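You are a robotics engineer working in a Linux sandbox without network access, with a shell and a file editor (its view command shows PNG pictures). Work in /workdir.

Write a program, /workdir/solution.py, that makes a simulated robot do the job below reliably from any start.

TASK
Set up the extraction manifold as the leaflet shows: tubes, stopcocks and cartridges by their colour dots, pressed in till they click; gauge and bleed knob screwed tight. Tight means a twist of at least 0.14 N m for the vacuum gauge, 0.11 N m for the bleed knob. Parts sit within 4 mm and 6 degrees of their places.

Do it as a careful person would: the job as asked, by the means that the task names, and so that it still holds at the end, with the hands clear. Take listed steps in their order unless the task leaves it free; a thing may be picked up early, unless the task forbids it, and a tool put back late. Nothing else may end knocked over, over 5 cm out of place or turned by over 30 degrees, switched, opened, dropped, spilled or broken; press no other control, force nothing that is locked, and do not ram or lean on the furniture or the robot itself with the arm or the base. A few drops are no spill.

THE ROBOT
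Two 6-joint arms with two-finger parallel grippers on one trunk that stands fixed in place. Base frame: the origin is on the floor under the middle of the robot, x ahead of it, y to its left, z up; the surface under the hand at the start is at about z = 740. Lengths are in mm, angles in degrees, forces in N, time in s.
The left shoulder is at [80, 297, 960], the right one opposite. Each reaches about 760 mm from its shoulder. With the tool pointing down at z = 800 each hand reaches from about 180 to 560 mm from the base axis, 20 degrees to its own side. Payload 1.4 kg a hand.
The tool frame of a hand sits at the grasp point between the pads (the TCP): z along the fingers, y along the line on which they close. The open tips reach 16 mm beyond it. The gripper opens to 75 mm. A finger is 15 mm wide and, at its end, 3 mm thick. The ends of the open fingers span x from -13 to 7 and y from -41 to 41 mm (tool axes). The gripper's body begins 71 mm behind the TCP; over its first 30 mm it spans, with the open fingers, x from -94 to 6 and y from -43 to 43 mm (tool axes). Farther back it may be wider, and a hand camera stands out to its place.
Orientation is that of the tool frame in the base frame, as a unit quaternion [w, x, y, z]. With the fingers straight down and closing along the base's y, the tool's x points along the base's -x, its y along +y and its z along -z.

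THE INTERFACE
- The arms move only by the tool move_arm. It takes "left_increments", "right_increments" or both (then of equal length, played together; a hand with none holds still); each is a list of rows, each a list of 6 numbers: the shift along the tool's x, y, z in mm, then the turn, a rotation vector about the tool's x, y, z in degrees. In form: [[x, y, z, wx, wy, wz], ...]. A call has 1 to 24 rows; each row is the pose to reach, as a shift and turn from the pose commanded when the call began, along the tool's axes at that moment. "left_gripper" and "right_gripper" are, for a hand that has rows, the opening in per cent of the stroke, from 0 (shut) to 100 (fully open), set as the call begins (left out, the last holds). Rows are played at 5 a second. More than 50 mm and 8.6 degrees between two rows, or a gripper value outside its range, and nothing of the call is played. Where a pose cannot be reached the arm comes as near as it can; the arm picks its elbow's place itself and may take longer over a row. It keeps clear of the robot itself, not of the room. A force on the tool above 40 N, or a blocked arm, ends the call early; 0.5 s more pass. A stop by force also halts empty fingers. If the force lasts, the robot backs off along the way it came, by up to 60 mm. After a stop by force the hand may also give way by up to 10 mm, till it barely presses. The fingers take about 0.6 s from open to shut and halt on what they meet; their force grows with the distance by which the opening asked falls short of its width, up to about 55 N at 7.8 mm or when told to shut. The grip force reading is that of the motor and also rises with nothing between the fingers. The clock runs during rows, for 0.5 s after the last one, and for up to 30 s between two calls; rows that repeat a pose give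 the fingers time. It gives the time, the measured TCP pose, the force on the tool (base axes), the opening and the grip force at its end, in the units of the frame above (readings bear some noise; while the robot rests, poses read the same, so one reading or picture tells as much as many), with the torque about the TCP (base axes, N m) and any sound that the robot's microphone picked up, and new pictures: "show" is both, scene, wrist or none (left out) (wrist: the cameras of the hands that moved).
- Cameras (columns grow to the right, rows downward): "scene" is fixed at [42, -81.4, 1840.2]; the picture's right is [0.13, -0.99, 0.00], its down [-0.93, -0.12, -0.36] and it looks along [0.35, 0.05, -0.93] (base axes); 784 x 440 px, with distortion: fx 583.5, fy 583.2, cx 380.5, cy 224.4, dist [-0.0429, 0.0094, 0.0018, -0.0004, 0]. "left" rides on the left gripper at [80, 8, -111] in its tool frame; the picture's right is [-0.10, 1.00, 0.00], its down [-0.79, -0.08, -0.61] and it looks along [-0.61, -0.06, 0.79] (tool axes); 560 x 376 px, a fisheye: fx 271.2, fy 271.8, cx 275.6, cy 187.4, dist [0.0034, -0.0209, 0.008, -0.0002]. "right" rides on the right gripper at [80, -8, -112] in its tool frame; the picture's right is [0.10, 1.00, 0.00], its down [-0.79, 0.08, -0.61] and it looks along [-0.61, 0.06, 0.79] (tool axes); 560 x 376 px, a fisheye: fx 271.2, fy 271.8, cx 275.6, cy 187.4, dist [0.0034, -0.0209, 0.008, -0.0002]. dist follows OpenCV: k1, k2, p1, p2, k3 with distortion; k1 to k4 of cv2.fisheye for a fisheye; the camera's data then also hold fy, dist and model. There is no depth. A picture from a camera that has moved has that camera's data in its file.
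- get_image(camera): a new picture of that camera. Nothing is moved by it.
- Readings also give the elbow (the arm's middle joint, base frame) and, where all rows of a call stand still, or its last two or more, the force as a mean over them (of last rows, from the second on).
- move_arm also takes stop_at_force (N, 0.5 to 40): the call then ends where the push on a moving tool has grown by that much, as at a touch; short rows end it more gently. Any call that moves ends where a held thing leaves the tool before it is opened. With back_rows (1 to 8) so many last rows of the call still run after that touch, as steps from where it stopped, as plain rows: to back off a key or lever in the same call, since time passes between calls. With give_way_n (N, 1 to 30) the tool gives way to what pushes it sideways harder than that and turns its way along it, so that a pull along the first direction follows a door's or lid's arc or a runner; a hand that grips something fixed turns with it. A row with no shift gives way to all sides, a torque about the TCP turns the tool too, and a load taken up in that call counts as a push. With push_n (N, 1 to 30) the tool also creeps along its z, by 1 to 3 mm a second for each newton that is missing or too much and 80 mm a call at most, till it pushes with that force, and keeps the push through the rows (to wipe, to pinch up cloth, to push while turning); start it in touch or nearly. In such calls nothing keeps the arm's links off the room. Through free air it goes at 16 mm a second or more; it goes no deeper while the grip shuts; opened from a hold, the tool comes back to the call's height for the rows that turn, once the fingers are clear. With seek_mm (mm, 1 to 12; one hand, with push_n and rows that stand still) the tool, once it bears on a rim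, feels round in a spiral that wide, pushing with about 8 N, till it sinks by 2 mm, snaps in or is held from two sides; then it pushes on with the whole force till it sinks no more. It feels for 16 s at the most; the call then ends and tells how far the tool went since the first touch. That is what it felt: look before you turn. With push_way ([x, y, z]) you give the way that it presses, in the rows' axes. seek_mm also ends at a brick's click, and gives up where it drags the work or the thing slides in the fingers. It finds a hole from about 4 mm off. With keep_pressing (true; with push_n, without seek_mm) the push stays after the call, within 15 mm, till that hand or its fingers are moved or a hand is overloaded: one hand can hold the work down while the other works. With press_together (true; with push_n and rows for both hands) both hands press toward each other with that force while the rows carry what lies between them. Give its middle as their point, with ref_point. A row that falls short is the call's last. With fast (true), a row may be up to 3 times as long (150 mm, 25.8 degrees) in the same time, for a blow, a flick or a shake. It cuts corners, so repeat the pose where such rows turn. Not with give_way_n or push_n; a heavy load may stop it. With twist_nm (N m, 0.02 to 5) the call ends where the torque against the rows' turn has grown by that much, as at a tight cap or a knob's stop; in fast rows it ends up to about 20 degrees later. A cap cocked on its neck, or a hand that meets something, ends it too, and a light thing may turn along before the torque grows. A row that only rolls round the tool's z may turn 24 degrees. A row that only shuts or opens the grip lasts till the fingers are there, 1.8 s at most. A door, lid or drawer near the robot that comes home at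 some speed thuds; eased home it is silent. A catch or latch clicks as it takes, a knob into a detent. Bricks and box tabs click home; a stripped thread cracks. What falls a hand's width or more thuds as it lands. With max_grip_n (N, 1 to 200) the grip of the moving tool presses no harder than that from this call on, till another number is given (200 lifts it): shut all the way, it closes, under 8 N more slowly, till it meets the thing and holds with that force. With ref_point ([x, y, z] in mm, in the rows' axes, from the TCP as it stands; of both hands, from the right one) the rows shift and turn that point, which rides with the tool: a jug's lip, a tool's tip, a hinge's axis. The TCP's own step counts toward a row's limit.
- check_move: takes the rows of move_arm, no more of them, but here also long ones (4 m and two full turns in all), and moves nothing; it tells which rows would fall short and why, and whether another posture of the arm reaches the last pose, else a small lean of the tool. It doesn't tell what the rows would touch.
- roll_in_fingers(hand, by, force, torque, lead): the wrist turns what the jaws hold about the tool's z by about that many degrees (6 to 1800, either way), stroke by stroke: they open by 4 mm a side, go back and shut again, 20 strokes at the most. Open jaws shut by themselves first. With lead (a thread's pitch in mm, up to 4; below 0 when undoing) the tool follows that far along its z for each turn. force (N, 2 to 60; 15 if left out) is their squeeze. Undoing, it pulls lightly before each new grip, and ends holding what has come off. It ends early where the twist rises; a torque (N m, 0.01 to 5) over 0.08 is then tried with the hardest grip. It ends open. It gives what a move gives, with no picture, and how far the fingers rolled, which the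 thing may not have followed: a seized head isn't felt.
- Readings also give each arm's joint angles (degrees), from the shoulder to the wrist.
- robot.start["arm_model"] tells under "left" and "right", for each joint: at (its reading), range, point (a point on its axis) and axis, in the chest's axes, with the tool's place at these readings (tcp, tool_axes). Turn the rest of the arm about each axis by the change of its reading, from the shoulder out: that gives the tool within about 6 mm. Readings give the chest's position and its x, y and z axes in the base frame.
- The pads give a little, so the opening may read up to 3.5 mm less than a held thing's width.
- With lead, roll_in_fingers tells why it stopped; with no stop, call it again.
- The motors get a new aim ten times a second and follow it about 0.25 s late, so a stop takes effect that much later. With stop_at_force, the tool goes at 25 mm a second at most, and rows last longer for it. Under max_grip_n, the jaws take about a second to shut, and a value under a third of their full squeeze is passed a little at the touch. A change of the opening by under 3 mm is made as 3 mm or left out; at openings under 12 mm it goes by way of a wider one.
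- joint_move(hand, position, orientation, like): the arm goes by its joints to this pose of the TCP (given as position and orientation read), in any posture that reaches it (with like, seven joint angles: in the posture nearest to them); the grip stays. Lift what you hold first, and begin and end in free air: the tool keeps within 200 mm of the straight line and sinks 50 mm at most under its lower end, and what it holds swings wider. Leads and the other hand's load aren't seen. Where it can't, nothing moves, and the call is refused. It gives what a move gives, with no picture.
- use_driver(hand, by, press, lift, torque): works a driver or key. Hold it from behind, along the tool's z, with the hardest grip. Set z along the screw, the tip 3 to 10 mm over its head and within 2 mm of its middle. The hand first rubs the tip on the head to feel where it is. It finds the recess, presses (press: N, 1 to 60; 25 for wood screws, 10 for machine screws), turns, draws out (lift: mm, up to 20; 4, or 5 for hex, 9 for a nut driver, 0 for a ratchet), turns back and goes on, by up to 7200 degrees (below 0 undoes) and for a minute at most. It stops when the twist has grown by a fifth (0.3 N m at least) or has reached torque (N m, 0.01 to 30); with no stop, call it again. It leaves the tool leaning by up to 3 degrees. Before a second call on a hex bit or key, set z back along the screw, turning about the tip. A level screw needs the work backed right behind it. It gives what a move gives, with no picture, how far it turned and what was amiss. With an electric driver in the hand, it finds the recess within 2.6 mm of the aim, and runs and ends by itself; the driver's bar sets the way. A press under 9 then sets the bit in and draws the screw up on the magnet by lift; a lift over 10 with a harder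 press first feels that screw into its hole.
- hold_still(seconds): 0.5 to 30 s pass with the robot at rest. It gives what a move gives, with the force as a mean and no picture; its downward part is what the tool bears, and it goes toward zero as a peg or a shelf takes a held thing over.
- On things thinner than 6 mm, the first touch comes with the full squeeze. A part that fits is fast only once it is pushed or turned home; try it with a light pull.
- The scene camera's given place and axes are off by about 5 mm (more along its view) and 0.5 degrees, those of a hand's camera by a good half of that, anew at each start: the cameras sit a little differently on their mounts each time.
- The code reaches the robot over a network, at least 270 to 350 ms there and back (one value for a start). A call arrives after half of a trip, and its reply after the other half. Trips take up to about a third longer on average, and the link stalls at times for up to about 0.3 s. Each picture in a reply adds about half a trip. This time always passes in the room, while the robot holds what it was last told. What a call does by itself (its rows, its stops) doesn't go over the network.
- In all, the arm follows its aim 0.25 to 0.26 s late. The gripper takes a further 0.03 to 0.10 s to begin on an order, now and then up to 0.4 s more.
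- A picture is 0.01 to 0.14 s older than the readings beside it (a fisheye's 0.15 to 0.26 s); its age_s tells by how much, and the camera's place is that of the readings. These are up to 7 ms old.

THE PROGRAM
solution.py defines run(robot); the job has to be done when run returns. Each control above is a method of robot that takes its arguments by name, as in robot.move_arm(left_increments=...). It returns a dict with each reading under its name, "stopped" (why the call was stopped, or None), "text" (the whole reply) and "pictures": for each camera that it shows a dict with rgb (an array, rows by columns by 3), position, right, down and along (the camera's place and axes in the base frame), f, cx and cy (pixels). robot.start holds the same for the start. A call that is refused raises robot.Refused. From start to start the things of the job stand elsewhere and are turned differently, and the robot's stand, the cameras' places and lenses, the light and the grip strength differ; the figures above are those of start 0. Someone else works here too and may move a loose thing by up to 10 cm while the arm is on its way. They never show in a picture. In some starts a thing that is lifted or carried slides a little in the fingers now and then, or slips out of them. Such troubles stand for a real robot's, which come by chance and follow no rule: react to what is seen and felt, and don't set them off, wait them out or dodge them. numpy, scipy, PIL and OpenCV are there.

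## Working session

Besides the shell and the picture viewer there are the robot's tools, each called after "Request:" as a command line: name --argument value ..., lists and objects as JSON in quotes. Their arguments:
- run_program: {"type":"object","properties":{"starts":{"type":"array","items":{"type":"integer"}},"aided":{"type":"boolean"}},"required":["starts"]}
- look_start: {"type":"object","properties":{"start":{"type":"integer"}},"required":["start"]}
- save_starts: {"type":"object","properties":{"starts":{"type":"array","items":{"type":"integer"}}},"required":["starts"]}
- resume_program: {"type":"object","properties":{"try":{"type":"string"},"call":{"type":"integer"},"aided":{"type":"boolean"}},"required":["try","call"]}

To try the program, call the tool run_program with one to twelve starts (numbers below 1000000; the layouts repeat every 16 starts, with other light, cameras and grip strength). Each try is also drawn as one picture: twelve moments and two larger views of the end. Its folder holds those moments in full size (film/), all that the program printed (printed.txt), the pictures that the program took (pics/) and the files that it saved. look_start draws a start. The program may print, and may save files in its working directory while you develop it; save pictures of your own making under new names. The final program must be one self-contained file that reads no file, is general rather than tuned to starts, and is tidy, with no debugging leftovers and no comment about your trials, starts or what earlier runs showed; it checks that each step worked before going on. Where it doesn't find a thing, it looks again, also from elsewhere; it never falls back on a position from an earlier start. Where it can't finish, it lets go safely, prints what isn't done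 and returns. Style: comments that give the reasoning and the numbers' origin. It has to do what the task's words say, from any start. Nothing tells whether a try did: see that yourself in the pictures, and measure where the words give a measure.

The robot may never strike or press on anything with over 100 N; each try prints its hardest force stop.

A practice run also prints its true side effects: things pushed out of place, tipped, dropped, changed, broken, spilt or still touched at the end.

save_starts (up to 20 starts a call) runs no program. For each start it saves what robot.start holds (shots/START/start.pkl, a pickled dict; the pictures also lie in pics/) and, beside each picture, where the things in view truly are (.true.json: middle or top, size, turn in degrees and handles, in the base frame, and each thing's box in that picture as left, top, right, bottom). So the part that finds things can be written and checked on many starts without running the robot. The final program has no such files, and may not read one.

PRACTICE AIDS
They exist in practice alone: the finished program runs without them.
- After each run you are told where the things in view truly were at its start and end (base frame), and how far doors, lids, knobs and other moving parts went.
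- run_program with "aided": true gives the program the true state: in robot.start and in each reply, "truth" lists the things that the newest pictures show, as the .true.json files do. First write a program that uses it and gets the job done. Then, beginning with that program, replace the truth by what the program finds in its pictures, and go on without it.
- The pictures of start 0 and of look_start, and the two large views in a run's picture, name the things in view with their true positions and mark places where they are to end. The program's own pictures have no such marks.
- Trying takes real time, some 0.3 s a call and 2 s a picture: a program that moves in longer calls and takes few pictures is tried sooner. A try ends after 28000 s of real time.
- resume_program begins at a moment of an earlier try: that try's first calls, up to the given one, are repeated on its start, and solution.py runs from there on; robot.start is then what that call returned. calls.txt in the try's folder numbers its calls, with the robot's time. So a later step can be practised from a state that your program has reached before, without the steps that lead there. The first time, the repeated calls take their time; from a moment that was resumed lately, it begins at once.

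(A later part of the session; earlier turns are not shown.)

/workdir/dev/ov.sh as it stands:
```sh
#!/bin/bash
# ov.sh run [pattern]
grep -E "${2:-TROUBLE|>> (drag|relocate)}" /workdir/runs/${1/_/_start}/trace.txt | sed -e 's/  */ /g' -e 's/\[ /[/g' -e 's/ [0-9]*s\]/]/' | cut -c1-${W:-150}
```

Request:
run_program --starts '[137,138,140,142,143,145,146,147,149,150,151,152]'

```text
start 137: the program ran to its end; ended at 1653 s after 762 calls; force stops 0; side effects: none; picture: runs/039_start137/film.png
truly, at the start (base frame, mm): manifold rack middle [408.0, -457.0, 794.0], turned -163.0 degrees; manifold lid middle [651.0, -383.0, 761.0], turned -93.0 degrees; red collection tube middle [428.0, 171.0, 794.0], turned -94.0 degrees; yellow collection tube middle [422.0, 87.0, 794.0], turned -94.0 degrees; green collection tube middle [435.0, 255.0, 794.0], turned -94.0 degrees; blue collection tube middle [425.0, 129.0, 794.0], turned -94.0 degrees; purple collection tube middle [432.0, 213.0, 794.0], turned -94.0 degrees; red stopcock middle [326.0, 137.0, 779.0], turned -94.0 degrees; red extraction cartridge middle [384.0, 217.0, 781.0], turned -94.0 degrees; yellow stopcock middle [336.0, 262.0, 779.0], turned -94.0 degrees; yellow extraction cartridge middle [377.0, 133.0, 781.0], turned -94.0 degrees; green stopcock middle [323.0, 95.0, 779.0], turned -94.0 degrees; green extraction cartridge middle [381.0, 175.0, 781.0], turned -94.0 degrees; blue stopcock middle [333.0, 220.0, 779.0], turned -94.0 degrees; blue extraction cartridge middle [374.0, 91.0, 781.0], turned -94.0 degrees; purple stopcock middle [329.0, 178.0, 779.0], turned -94.0 degrees
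truly, at the end (base frame, mm): manifold rack middle [519.0, -107.0, 804.0], turned -84.0 degrees; manifold lid middle [518.0, -106.0, 865.0], turned -84.0 degrees; red collection tube middle [510.0, -17.0, 804.0], turned -64.0 degrees; red stopcock middle [505.0, -17.0, 896.0], turned -84.0 degrees; red extraction cartridge middle [509.0, -17.0, 942.0], turned -118.0 degrees; yellow stopcock middle [509.0, -52.0, 896.0], turned -83.0 degrees; yellow extraction cartridge middle [512.0, -52.0, 942.0], turned -118.0 degrees; green stopcock middle [513.0, -88.0, 896.0], turned -84.0 degrees; green extraction cartridge middle [516.0, -88.0, 942.0], turned -128.0 degrees; blue stopcock middle [517.0, -124.0, 896.0], turned -85.0 degrees; blue extraction cartridge middle [520.0, -124.0, 942.0], turned -123.0 degrees; purple stopcock middle [520.0, -160.0, 896.0], turned -85.0 degrees; purple extraction cartridge middle [524.0, -159.0, 942.0], turned 130.0 degrees; blanking stopper middle [527.0, -195.0, 891.0], turned -139.0 degrees; vacuum gauge middle [421.0, -85.0, 786.0], turned -71.0 degrees; bleed knob middle [428.0, -148.0, 780.0], turned 97.0 degrees
calls 763 real 3125s cpu 100s troubles 0

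start 138: the program ran to its end; ended at 1660 s after 770 calls; force stops 0; side effects: none; picture: runs/039_start138/film.png
truly, at the start (base frame, mm): manifold rack middle [459.0, -393.0, 794.0], turned -92.0 degrees; manifold lid middle [595.0, -300.0, 761.0], turned -109.0 degrees; red collection tube middle [520.0, 315.0, 794.0], turned -84.0 degrees; yellow collection tube middle [529.0, 231.0, 794.0], turned -84.0 degrees; green collection tube middle [512.0, 398.0, 794.0], turned -84.0 degrees; blue collection tube middle [525.0, 273.0, 794.0], turned -84.0 degrees; purple collection tube middle [516.0, 356.0, 794.0], turned -84.0 degrees; red stopcock middle [426.0, 263.0, 779.0], turned -84.0 degrees; red extraction cartridge middle [468.0, 351.0, 781.0], turned -84.0 degrees; yellow stopcock middle [413.0, 388.0, 779.0], turned -84.0 degrees; yellow extraction cartridge middle [477.0, 268.0, 781.0], turned -84.0 degrees; green stopcock middle [430.0, 221.0, 779.0], turned -84.0 degrees; green extraction cartridge middle [473.0, 310.0, 781.0], turned -84.0 degrees; blue stopcock middle [417.0, 346.0, 779.0], turned -84.0 degrees; blue extraction cartridge middle [608.0, 150.0, 749.0], turned 21.0 degrees; purple stopcock middle [422.0, 304.0, 779.0], turned -84.0 degrees
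truly, at the end (base frame, mm): manifold rack middle [541.0, -27.0, 804.0], turned -92.0 degrees; manifold lid middle [541.0, -28.0, 865.0], turned -92.0 degrees; red collection tube middle [545.0, 62.0, 804.0], turned -88.0 degrees; yellow collection tube middle [544.0, 26.0, 804.0], turned -107.0 degrees; red stopcock middle [542.0, 62.0, 896.0], turned -92.0 degrees; red extraction cartridge middle [545.0, 62.0, 942.0], turned -143.0 degrees; yellow stopcock middle [540.0, 26.0, 896.0], turned -94.0 degrees; yellow extraction cartridge middle [543.0, 26.0, 942.0], turned -130.0 degrees; green stopcock middle [538.0, -10.0, 896.0], turned -91.0 degrees; green extraction cartridge middle [542.0, -10.0, 942.0], turned -137.0 degrees; blue stopcock middle [537.0, -46.0, 896.0], turned -93.0 degrees; blue extraction cartridge middle [540.0, -46.0, 942.0], turned 76.0 degrees; purple stopcock middle [535.0, -82.0, 896.0], turned -93.0 degrees; purple extraction cartridge middle [538.0, -82.0, 942.0], turned -175.0 degrees; blanking stopper middle [537.0, -118.0, 891.0], turned -119.0 degrees; vacuum gauge middle [449.0, 8.0, 786.0], turned -90.0 degrees
calls 771 real 3242s cpu 100s troubles 1

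start 140: the program ran to its end; ended at 1618 s after 752 calls; force stops 0; side effects: none; picture: runs/039_start140/film.png
truly, at the start (base frame, mm): manifold rack middle [441.0, -376.0, 794.0], turned -81.0 degrees; manifold lid middle [606.0, -191.0, 761.0], turned 98.0 degrees; red collection tube middle [522.0, 210.0, 794.0], turned -64.0 degrees; yellow collection tube middle [559.0, 135.0, 794.0], turned -64.0 degrees; green collection tube middle [484.0, 285.0, 794.0], turned -64.0 degrees; blue collection tube middle [540.0, 172.0, 794.0], turned -64.0 degrees; purple collection tube middle [503.0, 248.0, 794.0], turned -64.0 degrees; red stopcock middle [452.0, 128.0, 779.0], turned -64.0 degrees; red extraction cartridge middle [460.0, 226.0, 781.0], turned -64.0 degrees; yellow stopcock middle [395.0, 241.0, 779.0], turned -64.0 degrees; yellow extraction cartridge middle [497.0, 151.0, 781.0], turned -64.0 degrees; green stopcock middle [470.0, 91.0, 779.0], turned -64.0 degrees; green extraction cartridge middle [479.0, 189.0, 781.0], turned -64.0 degrees; blue stopcock middle [414.0, 203.0, 779.0], turned -64.0 degrees; blue extraction cartridge middle [516.0, 113.0, 781.0], turned -64.0 degrees; purple stopcock middle [433.0, 166.0, 779.0], turned -64.0 degrees
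truly, at the end (base frame, mm): manifold rack middle [480.0, -116.0, 804.0], turned -88.0 degrees; manifold lid middle [481.0, -116.0, 865.0], turned -88.0 degrees; red collection tube middle [477.0, -25.0, 804.0], turned -124.0 degrees; red stopcock middle [474.0, -26.0, 896.0], turned -90.0 degrees; red extraction cartridge middle [478.0, -27.0, 942.0], turned -108.0 degrees; yellow stopcock middle [475.0, -62.0, 896.0], turned -88.0 degrees; yellow extraction cartridge middle [479.0, -62.0, 942.0], turned -88.0 degrees; green stopcock middle [477.0, -98.0, 896.0], turned -89.0 degrees; green extraction cartridge middle [480.0, -97.0, 942.0], turned -138.0 degrees; blue stopcock middle [478.0, -134.0, 896.0], turned -92.0 degrees; blue extraction cartridge middle [482.0, -134.0, 942.0], turned -127.0 degrees; purple stopcock middle [480.0, -170.0, 896.0], turned -88.0 degrees; purple extraction cartridge middle [483.0, -170.0, 942.0], turned 42.0 degrees; blanking stopper middle [485.0, -206.0, 891.0], turned -26.0 degrees; vacuum gauge middle [386.0, -89.0, 786.0], turned 54.0 degrees; bleed knob middle [388.0, -153.0, 780.0], turned 135.0 degrees
calls 753 real 3053s cpu 105s troubles 0

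start 142: the program ran to its end; ended at 1802 s after 834 calls; force stops 0; side effects: none; picture: runs/039_start142/film.png
truly, at the start (base frame, mm): manifold rack middle [469.0, -501.0, 794.0], turned -71.0 degrees; manifold lid middle [687.0, -449.0, 761.0], turned 46.0 degrees; red collection tube middle [546.0, 224.0, 794.0], turned -88.0 degrees; yellow collection tube middle [549.0, 140.0, 794.0], turned -88.0 degrees; green collection tube middle [542.0, 308.0, 794.0], turned -88.0 degrees; blue collection tube middle [547.0, 182.0, 794.0], turned -88.0 degrees; purple collection tube middle [544.0, 266.0, 794.0], turned -88.0 degrees; red stopcock middle [448.0, 178.0, 779.0], turned -88.0 degrees; red extraction cartridge middle [496.0, 264.0, 781.0], turned -88.0 degrees; yellow stopcock middle [443.0, 304.0, 779.0], turned -88.0 degrees; yellow extraction cartridge middle [499.0, 180.0, 781.0], turned -88.0 degrees; green stopcock middle [450.0, 137.0, 779.0], turned -88.0 degrees; green extraction cartridge middle [498.0, 222.0, 781.0], turned -88.0 degrees; blue stopcock middle [445.0, 262.0, 779.0], turned -88.0 degrees; blue extraction cartridge middle [501.0, 139.0, 781.0], turned -88.0 degrees; purple stopcock middle [446.0, 220.0, 779.0], turned -88.0 degrees
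truly, at the end (base frame, mm): manifold rack middle [511.0, -83.0, 804.0], turned -84.0 degrees; manifold lid middle [510.0, -86.0, 865.0], turned -84.0 degrees; red collection tube middle [501.0, 7.0, 804.0], turned -151.0 degrees; red stopcock middle [497.0, 3.0, 896.0], turned -81.0 degrees; red extraction cartridge middle [501.0, 3.0, 942.0], turned -136.0 degrees; yellow stopcock middle [501.0, -33.0, 896.0], turned -81.0 degrees; yellow extraction cartridge middle [504.0, -32.0, 942.0], turned -113.0 degrees; green stopcock middle [505.0, -68.0, 896.0], turned -83.0 degrees; green extraction cartridge middle [508.0, -68.0, 942.0], turned -154.0 degrees; blue stopcock middle [509.0, -104.0, 896.0], turned -83.0 degrees; blue extraction cartridge middle [512.0, -104.0, 942.0], turned -152.0 degrees; purple stopcock middle [513.0, -140.0, 896.0], turned -84.0 degrees; purple extraction cartridge middle [516.0, -139.0, 942.0], turned 114.0 degrees; blanking stopper middle [520.0, -175.0, 891.0], turned -104.0 degrees; vacuum gauge middle [414.0, -64.0, 786.0], turned -64.0 degrees; bleed knob middle [421.0, -127.0, 780.0], turned -88.0 degrees
calls 835 real 3478s cpu 107s troubles 2

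start 143: the program ran to its end; ended at 2110 s after 1024 calls; force stops 0; side effects: none; picture: runs/039_start143/film.png
truly, at the start (base frame, mm): manifold rack middle [344.0, -433.0, 794.0], turned 95.0 degrees; manifold lid middle [517.0, -518.0, 761.0], turned 87.0 degrees; red collection tube middle [335.0, 123.0, 794.0], turned -122.0 degrees; yellow collection tube middle [290.0, 52.0, 794.0], turned -122.0 degrees; green collection tube middle [379.0, 194.0, 794.0], turned -122.0 degrees; blue collection tube middle [312.0, 88.0, 794.0], turned -122.0 degrees; purple collection tube middle [357.0, 159.0, 794.0], turned -122.0 degrees; red stopcock middle [228.0, 141.0, 779.0], turned -122.0 degrees; red extraction cartridge middle [316.0, 184.0, 781.0], turned -122.0 degrees; yellow stopcock middle [295.0, 247.0, 779.0], turned -122.0 degrees; yellow extraction cartridge middle [272.0, 113.0, 781.0], turned -122.0 degrees; green stopcock middle [206.0, 105.0, 779.0], turned -122.0 degrees; green extraction cartridge middle [294.0, 149.0, 781.0], turned -122.0 degrees; blue stopcock middle [273.0, 212.0, 779.0], turned -122.0 degrees; blue extraction cartridge middle [249.0, 78.0, 781.0], turned -122.0 degrees; purple stopcock middle [251.0, 176.0, 779.0], turned -122.0 degrees
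truly, at the end (base frame, mm): manifold rack middle [393.0, -180.0, 804.0], turned -92.0 degrees; manifold lid middle [391.0, -180.0, 865.0], turned -92.0 degrees; red stopcock middle [392.0, -89.0, 896.0], turned -93.0 degrees; red extraction cartridge middle [396.0, -91.0, 942.0], turned -152.0 degrees; yellow stopcock middle [390.0, -126.0, 896.0], turned -91.0 degrees; yellow extraction cartridge middle [394.0, -125.0, 942.0], turned -107.0 degrees; green stopcock middle [389.0, -161.0, 896.0], turned -94.0 degrees; green extraction cartridge middle [392.0, -162.0, 942.0], turned -107.0 degrees; blue stopcock middle [387.0, -198.0, 896.0], turned -89.0 degrees; blue extraction cartridge middle [391.0, -197.0, 942.0], turned -107.0 degrees; purple stopcock middle [386.0, -233.0, 896.0], turned -93.0 degrees; purple extraction cartridge middle [389.0, -233.0, 942.0], turned 17.0 degrees; blanking stopper middle [387.0, -269.0, 891.0], turned -112.0 degrees; vacuum gauge middle [300.0, -144.0, 786.0], turned -13.0 degrees; bleed knob middle [298.0, -208.0, 780.0], turned 105.0 degrees; gauge holder middle [206.0, -359.0, 748.0], turned -92.0 degrees
calls 1025 real 3811s cpu 102s troubles 1

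start 145: the program ran to its end; ended at 2228 s after 1071 calls; force stops 0; side effects: none; picture: runs/039_start145/film.png
truly, at the start (base frame, mm): manifold rack middle [404.0, -276.0, 794.0], turned 4.0 degrees; manifold lid middle [564.0, -378.0, 761.0], turned -172.0 degrees; red collection tube middle [377.0, 203.0, 794.0], turned -95.0 degrees; yellow collection tube middle [369.0, 119.0, 794.0], turned -95.0 degrees; green collection tube middle [385.0, 286.0, 794.0], turned -95.0 degrees; blue collection tube middle [373.0, 161.0, 794.0], turned -95.0 degrees; purple collection tube middle [381.0, 245.0, 794.0], turned -95.0 degrees; red stopcock middle [275.0, 170.0, 779.0], turned -95.0 degrees; red extraction cartridge middle [334.0, 249.0, 781.0], turned -95.0 degrees; yellow stopcock middle [287.0, 296.0, 779.0], turned -95.0 degrees; yellow extraction cartridge middle [326.0, 166.0, 781.0], turned -95.0 degrees; green stopcock middle [271.0, 129.0, 779.0], turned -95.0 degrees; green extraction cartridge middle [330.0, 207.0, 781.0], turned -95.0 degrees; blue stopcock middle [283.0, 254.0, 779.0], turned -95.0 degrees; blue extraction cartridge middle [322.0, 124.0, 781.0], turned -95.0 degrees; purple stopcock middle [279.0, 212.0, 779.0], turned -95.0 degrees
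truly, at the end (base frame, mm): manifold rack middle [405.0, -88.0, 804.0], turned -87.0 degrees; manifold lid middle [404.0, -90.0, 865.0], turned -87.0 degrees; red stopcock middle [397.0, -1.0, 896.0], turned -86.0 degrees; red extraction cartridge middle [400.0, -1.0, 942.0], turned -156.0 degrees; yellow stopcock middle [398.0, -37.0, 896.0], turned -85.0 degrees; yellow extraction cartridge middle [402.0, -36.0, 942.0], turned -137.0 degrees; green stopcock middle [400.0, -72.0, 896.0], turned -88.0 degrees; green extraction cartridge middle [404.0, -72.0, 942.0], turned -140.0 degrees; blue stopcock middle [402.0, -108.0, 896.0], turned -87.0 degrees; blue extraction cartridge middle [405.0, -108.0, 942.0], turned -71.0 degrees; purple stopcock middle [404.0, -144.0, 896.0], turned -85.0 degrees; purple extraction cartridge middle [407.0, -144.0, 942.0], turned 116.0 degrees; blanking stopper middle [409.0, -180.0, 891.0], turned -142.0 degrees; vacuum gauge middle [309.0, -62.0, 786.0], turned 63.0 degrees; bleed knob middle [312.0, -126.0, 780.0], turned 96.0 degrees; gauge holder middle [238.0, -285.0, 748.0], turned -86.0 degrees
calls 1072 real 3898s cpu 101s troubles 1

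start 146: the program ran to its end; ended at 1708 s after 784 calls; force stops 0; side effects: none; picture: runs/039_start146/film.png
truly, at the start (base frame, mm): manifold rack middle [392.0, -434.0, 794.0], turned -84.0 degrees; manifold lid middle [640.0, -442.0, 761.0], turned 157.0 degrees; red collection tube middle [532.0, 219.0, 794.0], turned -70.0 degrees; yellow collection tube middle [561.0, 140.0, 794.0], turned -70.0 degrees; green collection tube middle [504.0, 298.0, 794.0], turned -70.0 degrees; blue collection tube middle [547.0, 180.0, 794.0], turned -70.0 degrees; purple collection tube middle [518.0, 259.0, 794.0], turned -70.0 degrees; red stopcock middle [453.0, 146.0, 779.0], turned -70.0 degrees; red extraction cartridge middle [473.0, 242.0, 781.0], turned -70.0 degrees; yellow stopcock middle [411.0, 264.0, 779.0], turned -70.0 degrees; yellow extraction cartridge middle [502.0, 163.0, 781.0], turned -70.0 degrees; green stopcock middle [468.0, 106.0, 779.0], turned -70.0 degrees; green extraction cartridge middle [487.0, 203.0, 781.0], turned -70.0 degrees; blue stopcock middle [425.0, 225.0, 779.0], turned -70.0 degrees; blue extraction cartridge middle [516.0, 124.0, 781.0], turned -70.0 degrees; purple stopcock middle [439.0, 185.0, 779.0], turned -70.0 degrees
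truly, at the end (base frame, mm): manifold rack middle [470.0, -110.0, 804.0], turned -96.0 degrees; manifold lid middle [468.0, -111.0, 865.0], turned -97.0 degrees; red collection tube middle [481.0, -21.0, 804.0], turned -122.0 degrees; red stopcock middle [475.0, -21.0, 896.0], turned -96.0 degrees; red extraction cartridge middle [479.0, -22.0, 942.0], turned -129.0 degrees; yellow stopcock middle [471.0, -57.0, 896.0], turned -95.0 degrees; yellow extraction cartridge middle [475.0, -58.0, 942.0], turned -107.0 degrees; green stopcock middle [467.0, -93.0, 896.0], turned -98.0 degrees; green extraction cartridge middle [470.0, -94.0, 942.0], turned -147.0 degrees; blue stopcock middle [463.0, -129.0, 896.0], turned -96.0 degrees; blue extraction cartridge middle [466.0, -129.0, 942.0], turned -142.0 degrees; purple stopcock middle [459.0, -164.0, 896.0], turned -97.0 degrees; purple extraction cartridge middle [462.0, -165.0, 942.0], turned 145.0 degrees; blanking stopper middle [458.0, -200.0, 891.0], turned -56.0 degrees; vacuum gauge middle [380.0, -69.0, 786.0], turned 137.0 degrees; bleed knob middle [373.0, -133.0, 780.0], turned -126.0 degrees
calls 785 real 3119s cpu 103s troubles 1

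start 147: the program ran to its end; ended at 1816 s after 883 calls; force stops 0; side effects: none; picture: runs/039_start147/film.png
truly, at the start (base frame, mm): manifold rack middle [409.0, -432.0, 794.0], turned 2.0 degrees; manifold lid middle [599.0, -384.0, 761.0], turned -95.0 degrees; red collection tube middle [586.0, 179.0, 794.0], turned -107.0 degrees; yellow collection tube middle [562.0, 99.0, 794.0], turned -107.0 degrees; green collection tube middle [611.0, 259.0, 794.0], turned -107.0 degrees; blue collection tube middle [574.0, 139.0, 794.0], turned -107.0 degrees; purple collection tube middle [599.0, 219.0, 794.0], turned -107.0 degrees; red stopcock middle [479.0, 168.0, 779.0], turned -107.0 degrees; red extraction cartridge middle [553.0, 233.0, 781.0], turned -107.0 degrees; yellow stopcock middle [516.0, 288.0, 779.0], turned -107.0 degrees; yellow extraction cartridge middle [528.0, 153.0, 781.0], turned -107.0 degrees; green stopcock middle [467.0, 128.0, 779.0], turned -107.0 degrees; green extraction cartridge middle [540.0, 193.0, 781.0], turned -107.0 degrees; blue stopcock middle [504.0, 248.0, 779.0], turned -107.0 degrees; blue extraction cartridge middle [516.0, 113.0, 781.0], turned -107.0 degrees; purple stopcock middle [491.0, 208.0, 779.0], turned -107.0 degrees
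truly, at the end (base frame, mm): manifold rack middle [529.0, -112.0, 804.0], turned -89.0 degrees; manifold lid middle [529.0, -112.0, 865.0], turned -89.0 degrees; red collection tube middle [528.0, -23.0, 804.0], turned -74.0 degrees; red stopcock middle [525.0, -22.0, 896.0], turned -89.0 degrees; red extraction cartridge middle [529.0, -23.0, 942.0], turned -157.0 degrees; yellow stopcock middle [525.0, -58.0, 896.0], turned -89.0 degrees; yellow extraction cartridge middle [529.0, -58.0, 942.0], turned -145.0 degrees; green stopcock middle [526.0, -94.0, 896.0], turned -89.0 degrees; green extraction cartridge middle [529.0, -94.0, 942.0], turned -135.0 degrees; blue stopcock middle [526.0, -130.0, 896.0], turned -90.0 degrees; blue extraction cartridge middle [529.0, -130.0, 942.0], turned -134.0 degrees; purple stopcock middle [526.0, -166.0, 896.0], turned -93.0 degrees; purple extraction cartridge middle [530.0, -166.0, 942.0], turned 68.0 degrees; blanking stopper middle [530.0, -202.0, 891.0], turned -138.0 degrees; vacuum gauge middle [435.0, -80.0, 786.0], turned -41.0 degrees; bleed knob middle [436.0, -144.0, 780.0], turned -125.0 degrees
calls 884 real 3461s cpu 112s troubles 1

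start 149: the program ran to its end; ended at 1823 s after 897 calls; force stops 1, the hardest at 40 N; side effects: none; picture: runs/039_start149/film.png
truly, at the start (base frame, mm): manifold rack middle [279.0, -475.0, 794.0], turned -33.0 degrees; manifold lid middle [500.0, -504.0, 761.0], turned -112.0 degrees; red collection tube middle [539.0, 254.0, 794.0], turned -70.0 degrees; yellow collection tube middle [568.0, 175.0, 794.0], turned -70.0 degrees; green collection tube middle [511.0, 333.0, 794.0], turned -70.0 degrees; blue collection tube middle [554.0, 215.0, 794.0], turned -70.0 degrees; purple collection tube middle [525.0, 294.0, 794.0], turned -70.0 degrees; red stopcock middle [460.0, 181.0, 779.0], turned -70.0 degrees; red extraction cartridge middle [480.0, 277.0, 781.0], turned -70.0 degrees; yellow stopcock middle [417.0, 299.0, 779.0], turned -70.0 degrees; yellow extraction cartridge middle [509.0, 198.0, 781.0], turned -70.0 degrees; green stopcock middle [475.0, 141.0, 779.0], turned -70.0 degrees; green extraction cartridge middle [494.0, 238.0, 781.0], turned -70.0 degrees; blue stopcock middle [432.0, 260.0, 779.0], turned -70.0 degrees; blue extraction cartridge middle [523.0, 5.0, 749.0], turned 172.0 degrees; purple stopcock middle [446.0, 220.0, 779.0], turned -70.0 degrees
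truly, at the end (base frame, mm): manifold rack middle [408.0, -96.0, 804.0], turned -96.0 degrees; manifold lid middle [407.0, -96.0, 865.0], turned -96.0 degrees; red collection tube middle [418.0, -6.0, 804.0], turned -146.0 degrees; red stopcock middle [413.0, -6.0, 896.0], turned -96.0 degrees; red extraction cartridge middle [417.0, -7.0, 942.0], turned -136.0 degrees; yellow stopcock middle [409.0, -42.0, 896.0], turned -96.0 degrees; yellow extraction cartridge middle [413.0, -42.0, 942.0], turned -129.0 degrees; green stopcock middle [405.0, -77.0, 896.0], turned -95.0 degrees; green extraction cartridge middle [408.0, -78.0, 942.0], turned -157.0 degrees; blue stopcock middle [401.0, -113.0, 896.0], turned -96.0 degrees; blue extraction cartridge middle [405.0, -114.0, 942.0], turned 118.0 degrees; purple stopcock middle [398.0, -149.0, 896.0], turned -96.0 degrees; purple extraction cartridge middle [401.0, -149.0, 942.0], turned -122.0 degrees; blanking stopper middle [397.0, -185.0, 891.0], turned -107.0 degrees; vacuum gauge middle [318.0, -53.0, 786.0], turned 142.0 degrees; bleed knob middle [311.0, -117.0, 780.0], turned 142.0 degrees
calls 898 real 3461s cpu 105s troubles 0

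start 150: the program ran to its end; ended at 1601 s after 765 calls; force stops 0; side effects: none; picture: runs/039_start150/film.png
truly, at the start (base frame, mm): manifold rack middle [433.0, -443.0, 794.0], turned -96.0 degrees; manifold lid middle [640.0, -531.0, 761.0], turned -144.0 degrees; red collection tube middle [506.0, 160.0, 794.0], turned -77.0 degrees; yellow collection tube middle [525.0, 78.0, 794.0], turned -77.0 degrees; green collection tube middle [487.0, 242.0, 794.0], turned -77.0 degrees; blue collection tube middle [516.0, 119.0, 794.0], turned -77.0 degrees; purple collection tube middle [497.0, 201.0, 794.0], turned -77.0 degrees; red stopcock middle [419.0, 97.0, 779.0], turned -77.0 degrees; red extraction cartridge middle [450.0, 190.0, 781.0], turned -77.0 degrees; yellow stopcock middle [391.0, 219.0, 779.0], turned -77.0 degrees; yellow extraction cartridge middle [469.0, 108.0, 781.0], turned -77.0 degrees; green stopcock middle [428.0, 56.0, 779.0], turned -77.0 degrees; green extraction cartridge middle [459.0, 149.0, 781.0], turned -77.0 degrees; blue stopcock middle [400.0, 178.0, 779.0], turned -77.0 degrees; blue extraction cartridge middle [478.0, 67.0, 781.0], turned -77.0 degrees; purple stopcock middle [409.0, 138.0, 779.0], turned -77.0 degrees
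truly, at the end (base frame, mm): manifold rack middle [486.0, -175.0, 804.0], turned -92.0 degrees; manifold lid middle [486.0, -176.0, 865.0], turned -92.0 degrees; red collection tube middle [489.0, -84.0, 804.0], turned -104.0 degrees; red stopcock middle [485.0, -85.0, 896.0], turned -93.0 degrees; red extraction cartridge middle [489.0, -86.0, 942.0], turned -114.0 degrees; yellow stopcock middle [484.0, -121.0, 896.0], turned -92.0 degrees; yellow extraction cartridge middle [488.0, -122.0, 942.0], turned -98.0 degrees; green stopcock middle [483.0, -157.0, 896.0], turned -92.0 degrees; green extraction cartridge middle [486.0, -158.0, 942.0], turned -131.0 degrees; blue stopcock middle [482.0, -193.0, 896.0], turned -93.0 degrees; blue extraction cartridge middle [485.0, -193.0, 942.0], turned -136.0 degrees; purple stopcock middle [481.0, -229.0, 896.0], turned -93.0 degrees; purple extraction cartridge middle [484.0, -229.0, 942.0], turned 122.0 degrees; blanking stopper middle [483.0, -265.0, 891.0], turned -117.0 degrees; vacuum gauge middle [393.0, -140.0, 786.0], turned 173.0 degrees; bleed knob middle [391.0, -204.0, 780.0], turned 43.0 degrees
calls 766 real 3008s cpu 92s troubles 0

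start 151: the program ran to its end; ended at 4180 s after 2345 calls; force stops 0; side effects: spe cartridge red is still touched; picture: runs/039_start151/film.png
truly, at the start (base frame, mm): manifold rack middle [265.0, -474.0, 794.0], turned 167.0 degrees; manifold lid middle [463.0, -386.0, 761.0], turned -85.0 degrees; red collection tube middle [376.0, 185.0, 794.0], turned -117.0 degrees; yellow collection tube middle [338.0, 110.0, 794.0], turned -117.0 degrees; green collection tube middle [414.0, 260.0, 794.0], turned -117.0 degrees; blue collection tube middle [357.0, 147.0, 794.0], turned -117.0 degrees; purple collection tube middle [395.0, 222.0, 794.0], turned -117.0 degrees; red stopcock middle [268.0, 192.0, 779.0], turned -117.0 degrees; red extraction cartridge middle [352.0, 244.0, 781.0], turned -117.0 degrees; yellow stopcock middle [325.0, 305.0, 779.0], turned -117.0 degrees; yellow extraction cartridge middle [314.0, 169.0, 781.0], turned -117.0 degrees; green stopcock middle [250.0, 155.0, 779.0], turned -117.0 degrees; green extraction cartridge middle [333.0, 206.0, 781.0], turned -117.0 degrees; blue stopcock middle [306.0, 267.0, 779.0], turned -117.0 degrees; blue extraction cartridge middle [295.0, 131.0, 781.0], turned -117.0 degrees; purple stopcock middle [287.0, 230.0, 779.0], turned -117.0 degrees
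truly, at the end (base frame, mm): manifold rack middle [415.0, -120.0, 804.0], turned -93.0 degrees; manifold lid middle [474.0, 45.0, 761.0], turned 153.0 degrees; red collection tube middle [418.0, -32.0, 804.0], turned 177.0 degrees; yellow collection tube middle [417.0, -68.0, 804.0], turned -138.0 degrees; green collection tube middle [415.0, -102.0, 804.0], turned 155.0 degrees; blue collection tube middle [414.0, -140.0, 804.0], turned -91.0 degrees; purple collection tube middle [412.0, -176.0, 804.0], turned -138.0 degrees; red stopcock middle [556.0, 6.0, 792.0], turned 152.0 degrees; red extraction cartridge middle [405.0, -34.0, 964.0], turned -170.0 degrees; yellow stopcock middle [524.0, 23.0, 792.0], turned 152.0 degrees; yellow extraction cartridge middle [463.0, 137.0, 749.0], turned -154.0 degrees; green stopcock middle [492.0, 39.0, 792.0], turned 152.0 degrees; green extraction cartridge middle [609.0, 248.0, 749.0], turned -96.0 degrees; blue stopcock middle [460.0, 56.0, 792.0], turned 154.0 degrees; blue extraction cartridge middle [456.0, 53.0, 840.0], turned 151.0 degrees; purple stopcock middle [428.0, 72.0, 792.0], turned 151.0 degrees
cut off by the harness
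calls 2346 real 9003s cpu 178s troubles 19

start 152: the program ran to its end; ended at 1641 s after 771 calls; force stops 0; side effects: none; picture: runs/039_start152/film.png
truly, at the start (base frame, mm): manifold rack middle [543.0, -366.0, 794.0], turned 174.0 degrees; manifold lid middle [561.0, -587.0, 761.0], turned 163.0 degrees; red collection tube middle [562.0, 151.0, 794.0], turned -90.0 degrees; yellow collection tube middle [562.0, 67.0, 794.0], turned -90.0 degrees; green collection tube middle [563.0, 235.0, 794.0], turned -90.0 degrees; blue collection tube middle [562.0, 109.0, 794.0], turned -90.0 degrees; purple collection tube middle [563.0, 193.0, 794.0], turned -90.0 degrees; red stopcock middle [463.0, 110.0, 779.0], turned -90.0 degrees; red extraction cartridge middle [515.0, 194.0, 781.0], turned -90.0 degrees; yellow stopcock middle [464.0, 236.0, 779.0], turned -90.0 degrees; yellow extraction cartridge middle [514.0, 110.0, 781.0], turned -90.0 degrees; green stopcock middle [462.0, 68.0, 779.0], turned -90.0 degrees; green extraction cartridge middle [514.0, 152.0, 781.0], turned -90.0 degrees; blue stopcock middle [463.0, 194.0, 779.0], turned -90.0 degrees; blue extraction cartridge middle [514.0, 68.0, 781.0], turned -90.0 degrees; purple stopcock middle [463.0, 152.0, 779.0], turned -90.0 degrees
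truly, at the end (base frame, mm): manifold rack middle [539.0, -177.0, 804.0], turned -95.0 degrees; manifold lid middle [538.0, -177.0, 865.0], turned -94.0 degrees; red stopcock middle [541.0, -87.0, 896.0], turned -94.0 degrees; red extraction cartridge middle [545.0, -88.0, 942.0], turned -119.0 degrees; yellow stopcock middle [538.0, -123.0, 896.0], turned -95.0 degrees; yellow extraction cartridge middle [541.0, -123.0, 942.0], turned -130.0 degrees; green stopcock middle [536.0, -159.0, 896.0], turned -95.0 degrees; green extraction cartridge middle [539.0, -159.0, 942.0], turned -144.0 degrees; blue stopcock middle [533.0, -194.0, 896.0], turned -95.0 degrees; blue extraction cartridge middle [537.0, -195.0, 942.0], turned -154.0 degrees; purple stopcock middle [531.0, -230.0, 896.0], turned -93.0 degrees; purple extraction cartridge middle [534.0, -231.0, 942.0], turned -5.0 degrees; blanking stopper middle [531.0, -267.0, 891.0], turned -122.0 degrees; vacuum gauge middle [447.0, -137.0, 786.0], turned -87.0 degrees; bleed knob middle [443.0, -201.0, 780.0], turned 173.0 degrees; gauge holder middle [330.0, -280.0, 748.0], turned -99.0 degrees
calls 772 real 3031s cpu 97s troubles 3
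```

```bash
cd /workdir/dev; ls; W=150 ./ov.sh 039_151 | head -150
```

```text
ba0.py
ba1.pkl
ba1.py
ba2.py
bag.py
bodyrows.pkl
cams4.pkl
ck.py
dr.sh
dry.py
ds.pkl
e1.py
e2.py
e3.py
e4.py
e5.py
e6.py
e7.py
ed.py
err.pkl
ex1.py
ex2.py
ex3.py
ex4.py
full0.pkl
full1.pkl
full10.pkl
full11.pkl
full12.pkl
full13.pkl
full14.pkl
full15.pkl
full2.pkl
full3.pkl
full4.pkl
full5.pkl
full6.pkl
full7.pkl
full8.pkl
full9.pkl
harness.py
held.pkl
hv.py
inf12.pkl
inf3.pkl
inf33.pkl
inf34.pkl
inf36.pkl
inf38.pkl
inf39.pkl
inf41.pkl
inf42.pkl
inf43.pkl
inf46.pkl
inf5.pkl
kin.py
la1.pkl
la2.pkl
lay.py
lay0.pkl
lay1.pkl
lay10.pkl
lay11.pkl
lay12.pkl
lay13.pkl
lay14.pkl
lay15.pkl
lay2.pkl
lay3.pkl
lay4.pkl
lay5.pkl
lay6.pkl
lay7.pkl
lay8.pkl
lay9.pkl
lg.py
lib.py
lk.py
logrobot.py
m1.py
m2.py
mc.py
mc_cartridge.txt
mc_gauge.txt
mc_knob.txt
mc_lid.txt
mc_rack.txt
md.py
mk.sh
mo.py
ms_cartridge.pkl
ms_tube.pkl
o1.txt
o2.txt
obs0.pkl
obs1.pkl
ov.sh
p1.py
p10.py
p11.py
p2.py
p3.py
p4.py
pl.py
r1.pkl
r2.pkl
rec12.pkl
rec3.pkl
rec33.pkl
rec34.pkl
rec36.pkl
rec38.pkl
rec39.pkl
rec41.pkl
rec42.pkl
rec43.pkl
rec46.pkl
rec5.pkl
rp.py
sc.pkl
src_old1
st.sh
sub.py
sv.py
t1.py
t10.py
t100.py
t101.py
t102.py
t103.py
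t104.py
t105.py
t106.py
t107.py
t108.py
t109.py
t11.py
t110.py
t111.py
t112.py
t113.py
t114.py
t115.py
t116.py
t117.py
t118.py
t119.py
t12.py
t120.py
t121.py
t122.py
t123.py
t124.py
t125.py
t126.py
t127.py
t128.py
t129.py
t13.py
t130.py
t131.py
t132.py
t133.py
t134.py
t135.py
t136.py
t137.py
t138.py
t139.py
t14.py
t15.py
t16.py
t17.py
t18.py
t19.py
t2.py
t20.py
t21.py
t22.py
t23.py
t24.py
t25.py
t26.py
t27.py
t3.py
t30.py
t31.py
t32.py
t33.py
t34.py
t35.py
t4.py
t40.py
t41.py
t42.py
t43.py
t44.py
t45.py
t46.py
t47.py
t5.py
t50.py
t51.py
t52.py
t53.py
t54.py
t55.py
t56.py
t57.py
t58.py
t59.py
t6.py
t60.py
t61.py
t62.py
t63.py
t64.py
t65.py
t66.py
t67.py
t68.py
t69.py
t7.py
t70.py
t71.py
t72.py
t73.py
t74.py
t75.py
t76.py
t77.py
t78.py
t8.py
t80.py
t81.py
t82.py
t9.py
t90.py
t91.py
t92.py
t93.py
th.py
tl.py
top.py
tr.sh
x1.py
x10.py
x11.py
x12.py
x13.py
x14.py
x15.py
x16.py
x2.py
x3.py
x4.py
x5.py
x6.py
x7.py
x8.py
x9.py
[55] >> relocate gauge
[59] TROUBLE the gauge was not seen where it had been
[974] TROUBLE the yellow cartridge does not go in
[998] TROUBLE the yellow cartridge lies badly in the hand
[1152] TROUBLE the yellow cartridge does not go in
[1248] TROUBLE the yellow cartridge does not go in
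[1354] TROUBLE the yellow cartridge does not go in
[1459] TROUBLE the yellow cartridge does not go in
[1483] TROUBLE the yellow cartridge lies badly in the hand
[1483] TROUBLE the yellow cartridge lies badly in the hand
[1489] >> relocate yellow cartridge
[1605] TROUBLE the yellow cartridge does not go in
[1708] TROUBLE the yellow cartridge does not go in
[1729] TROUBLE the fingers do not get round the yellow cartridge
[1730] >> relocate yellow cartridge
[1819] TROUBLE the yellow cartridge does not go in
[1819] TROUBLE gave up on the yellow cartridge: the yellow cartridge does not go in
[1918] TROUBLE the red cartridge does not go in
[2031] TROUBLE the red cartridge does not go in
[2136] TROUBLE the red cartridge does not go in
[2236] TROUBLE the red cartridge does not go in
[2345] TROUBLE the red cartridge does not go in
```

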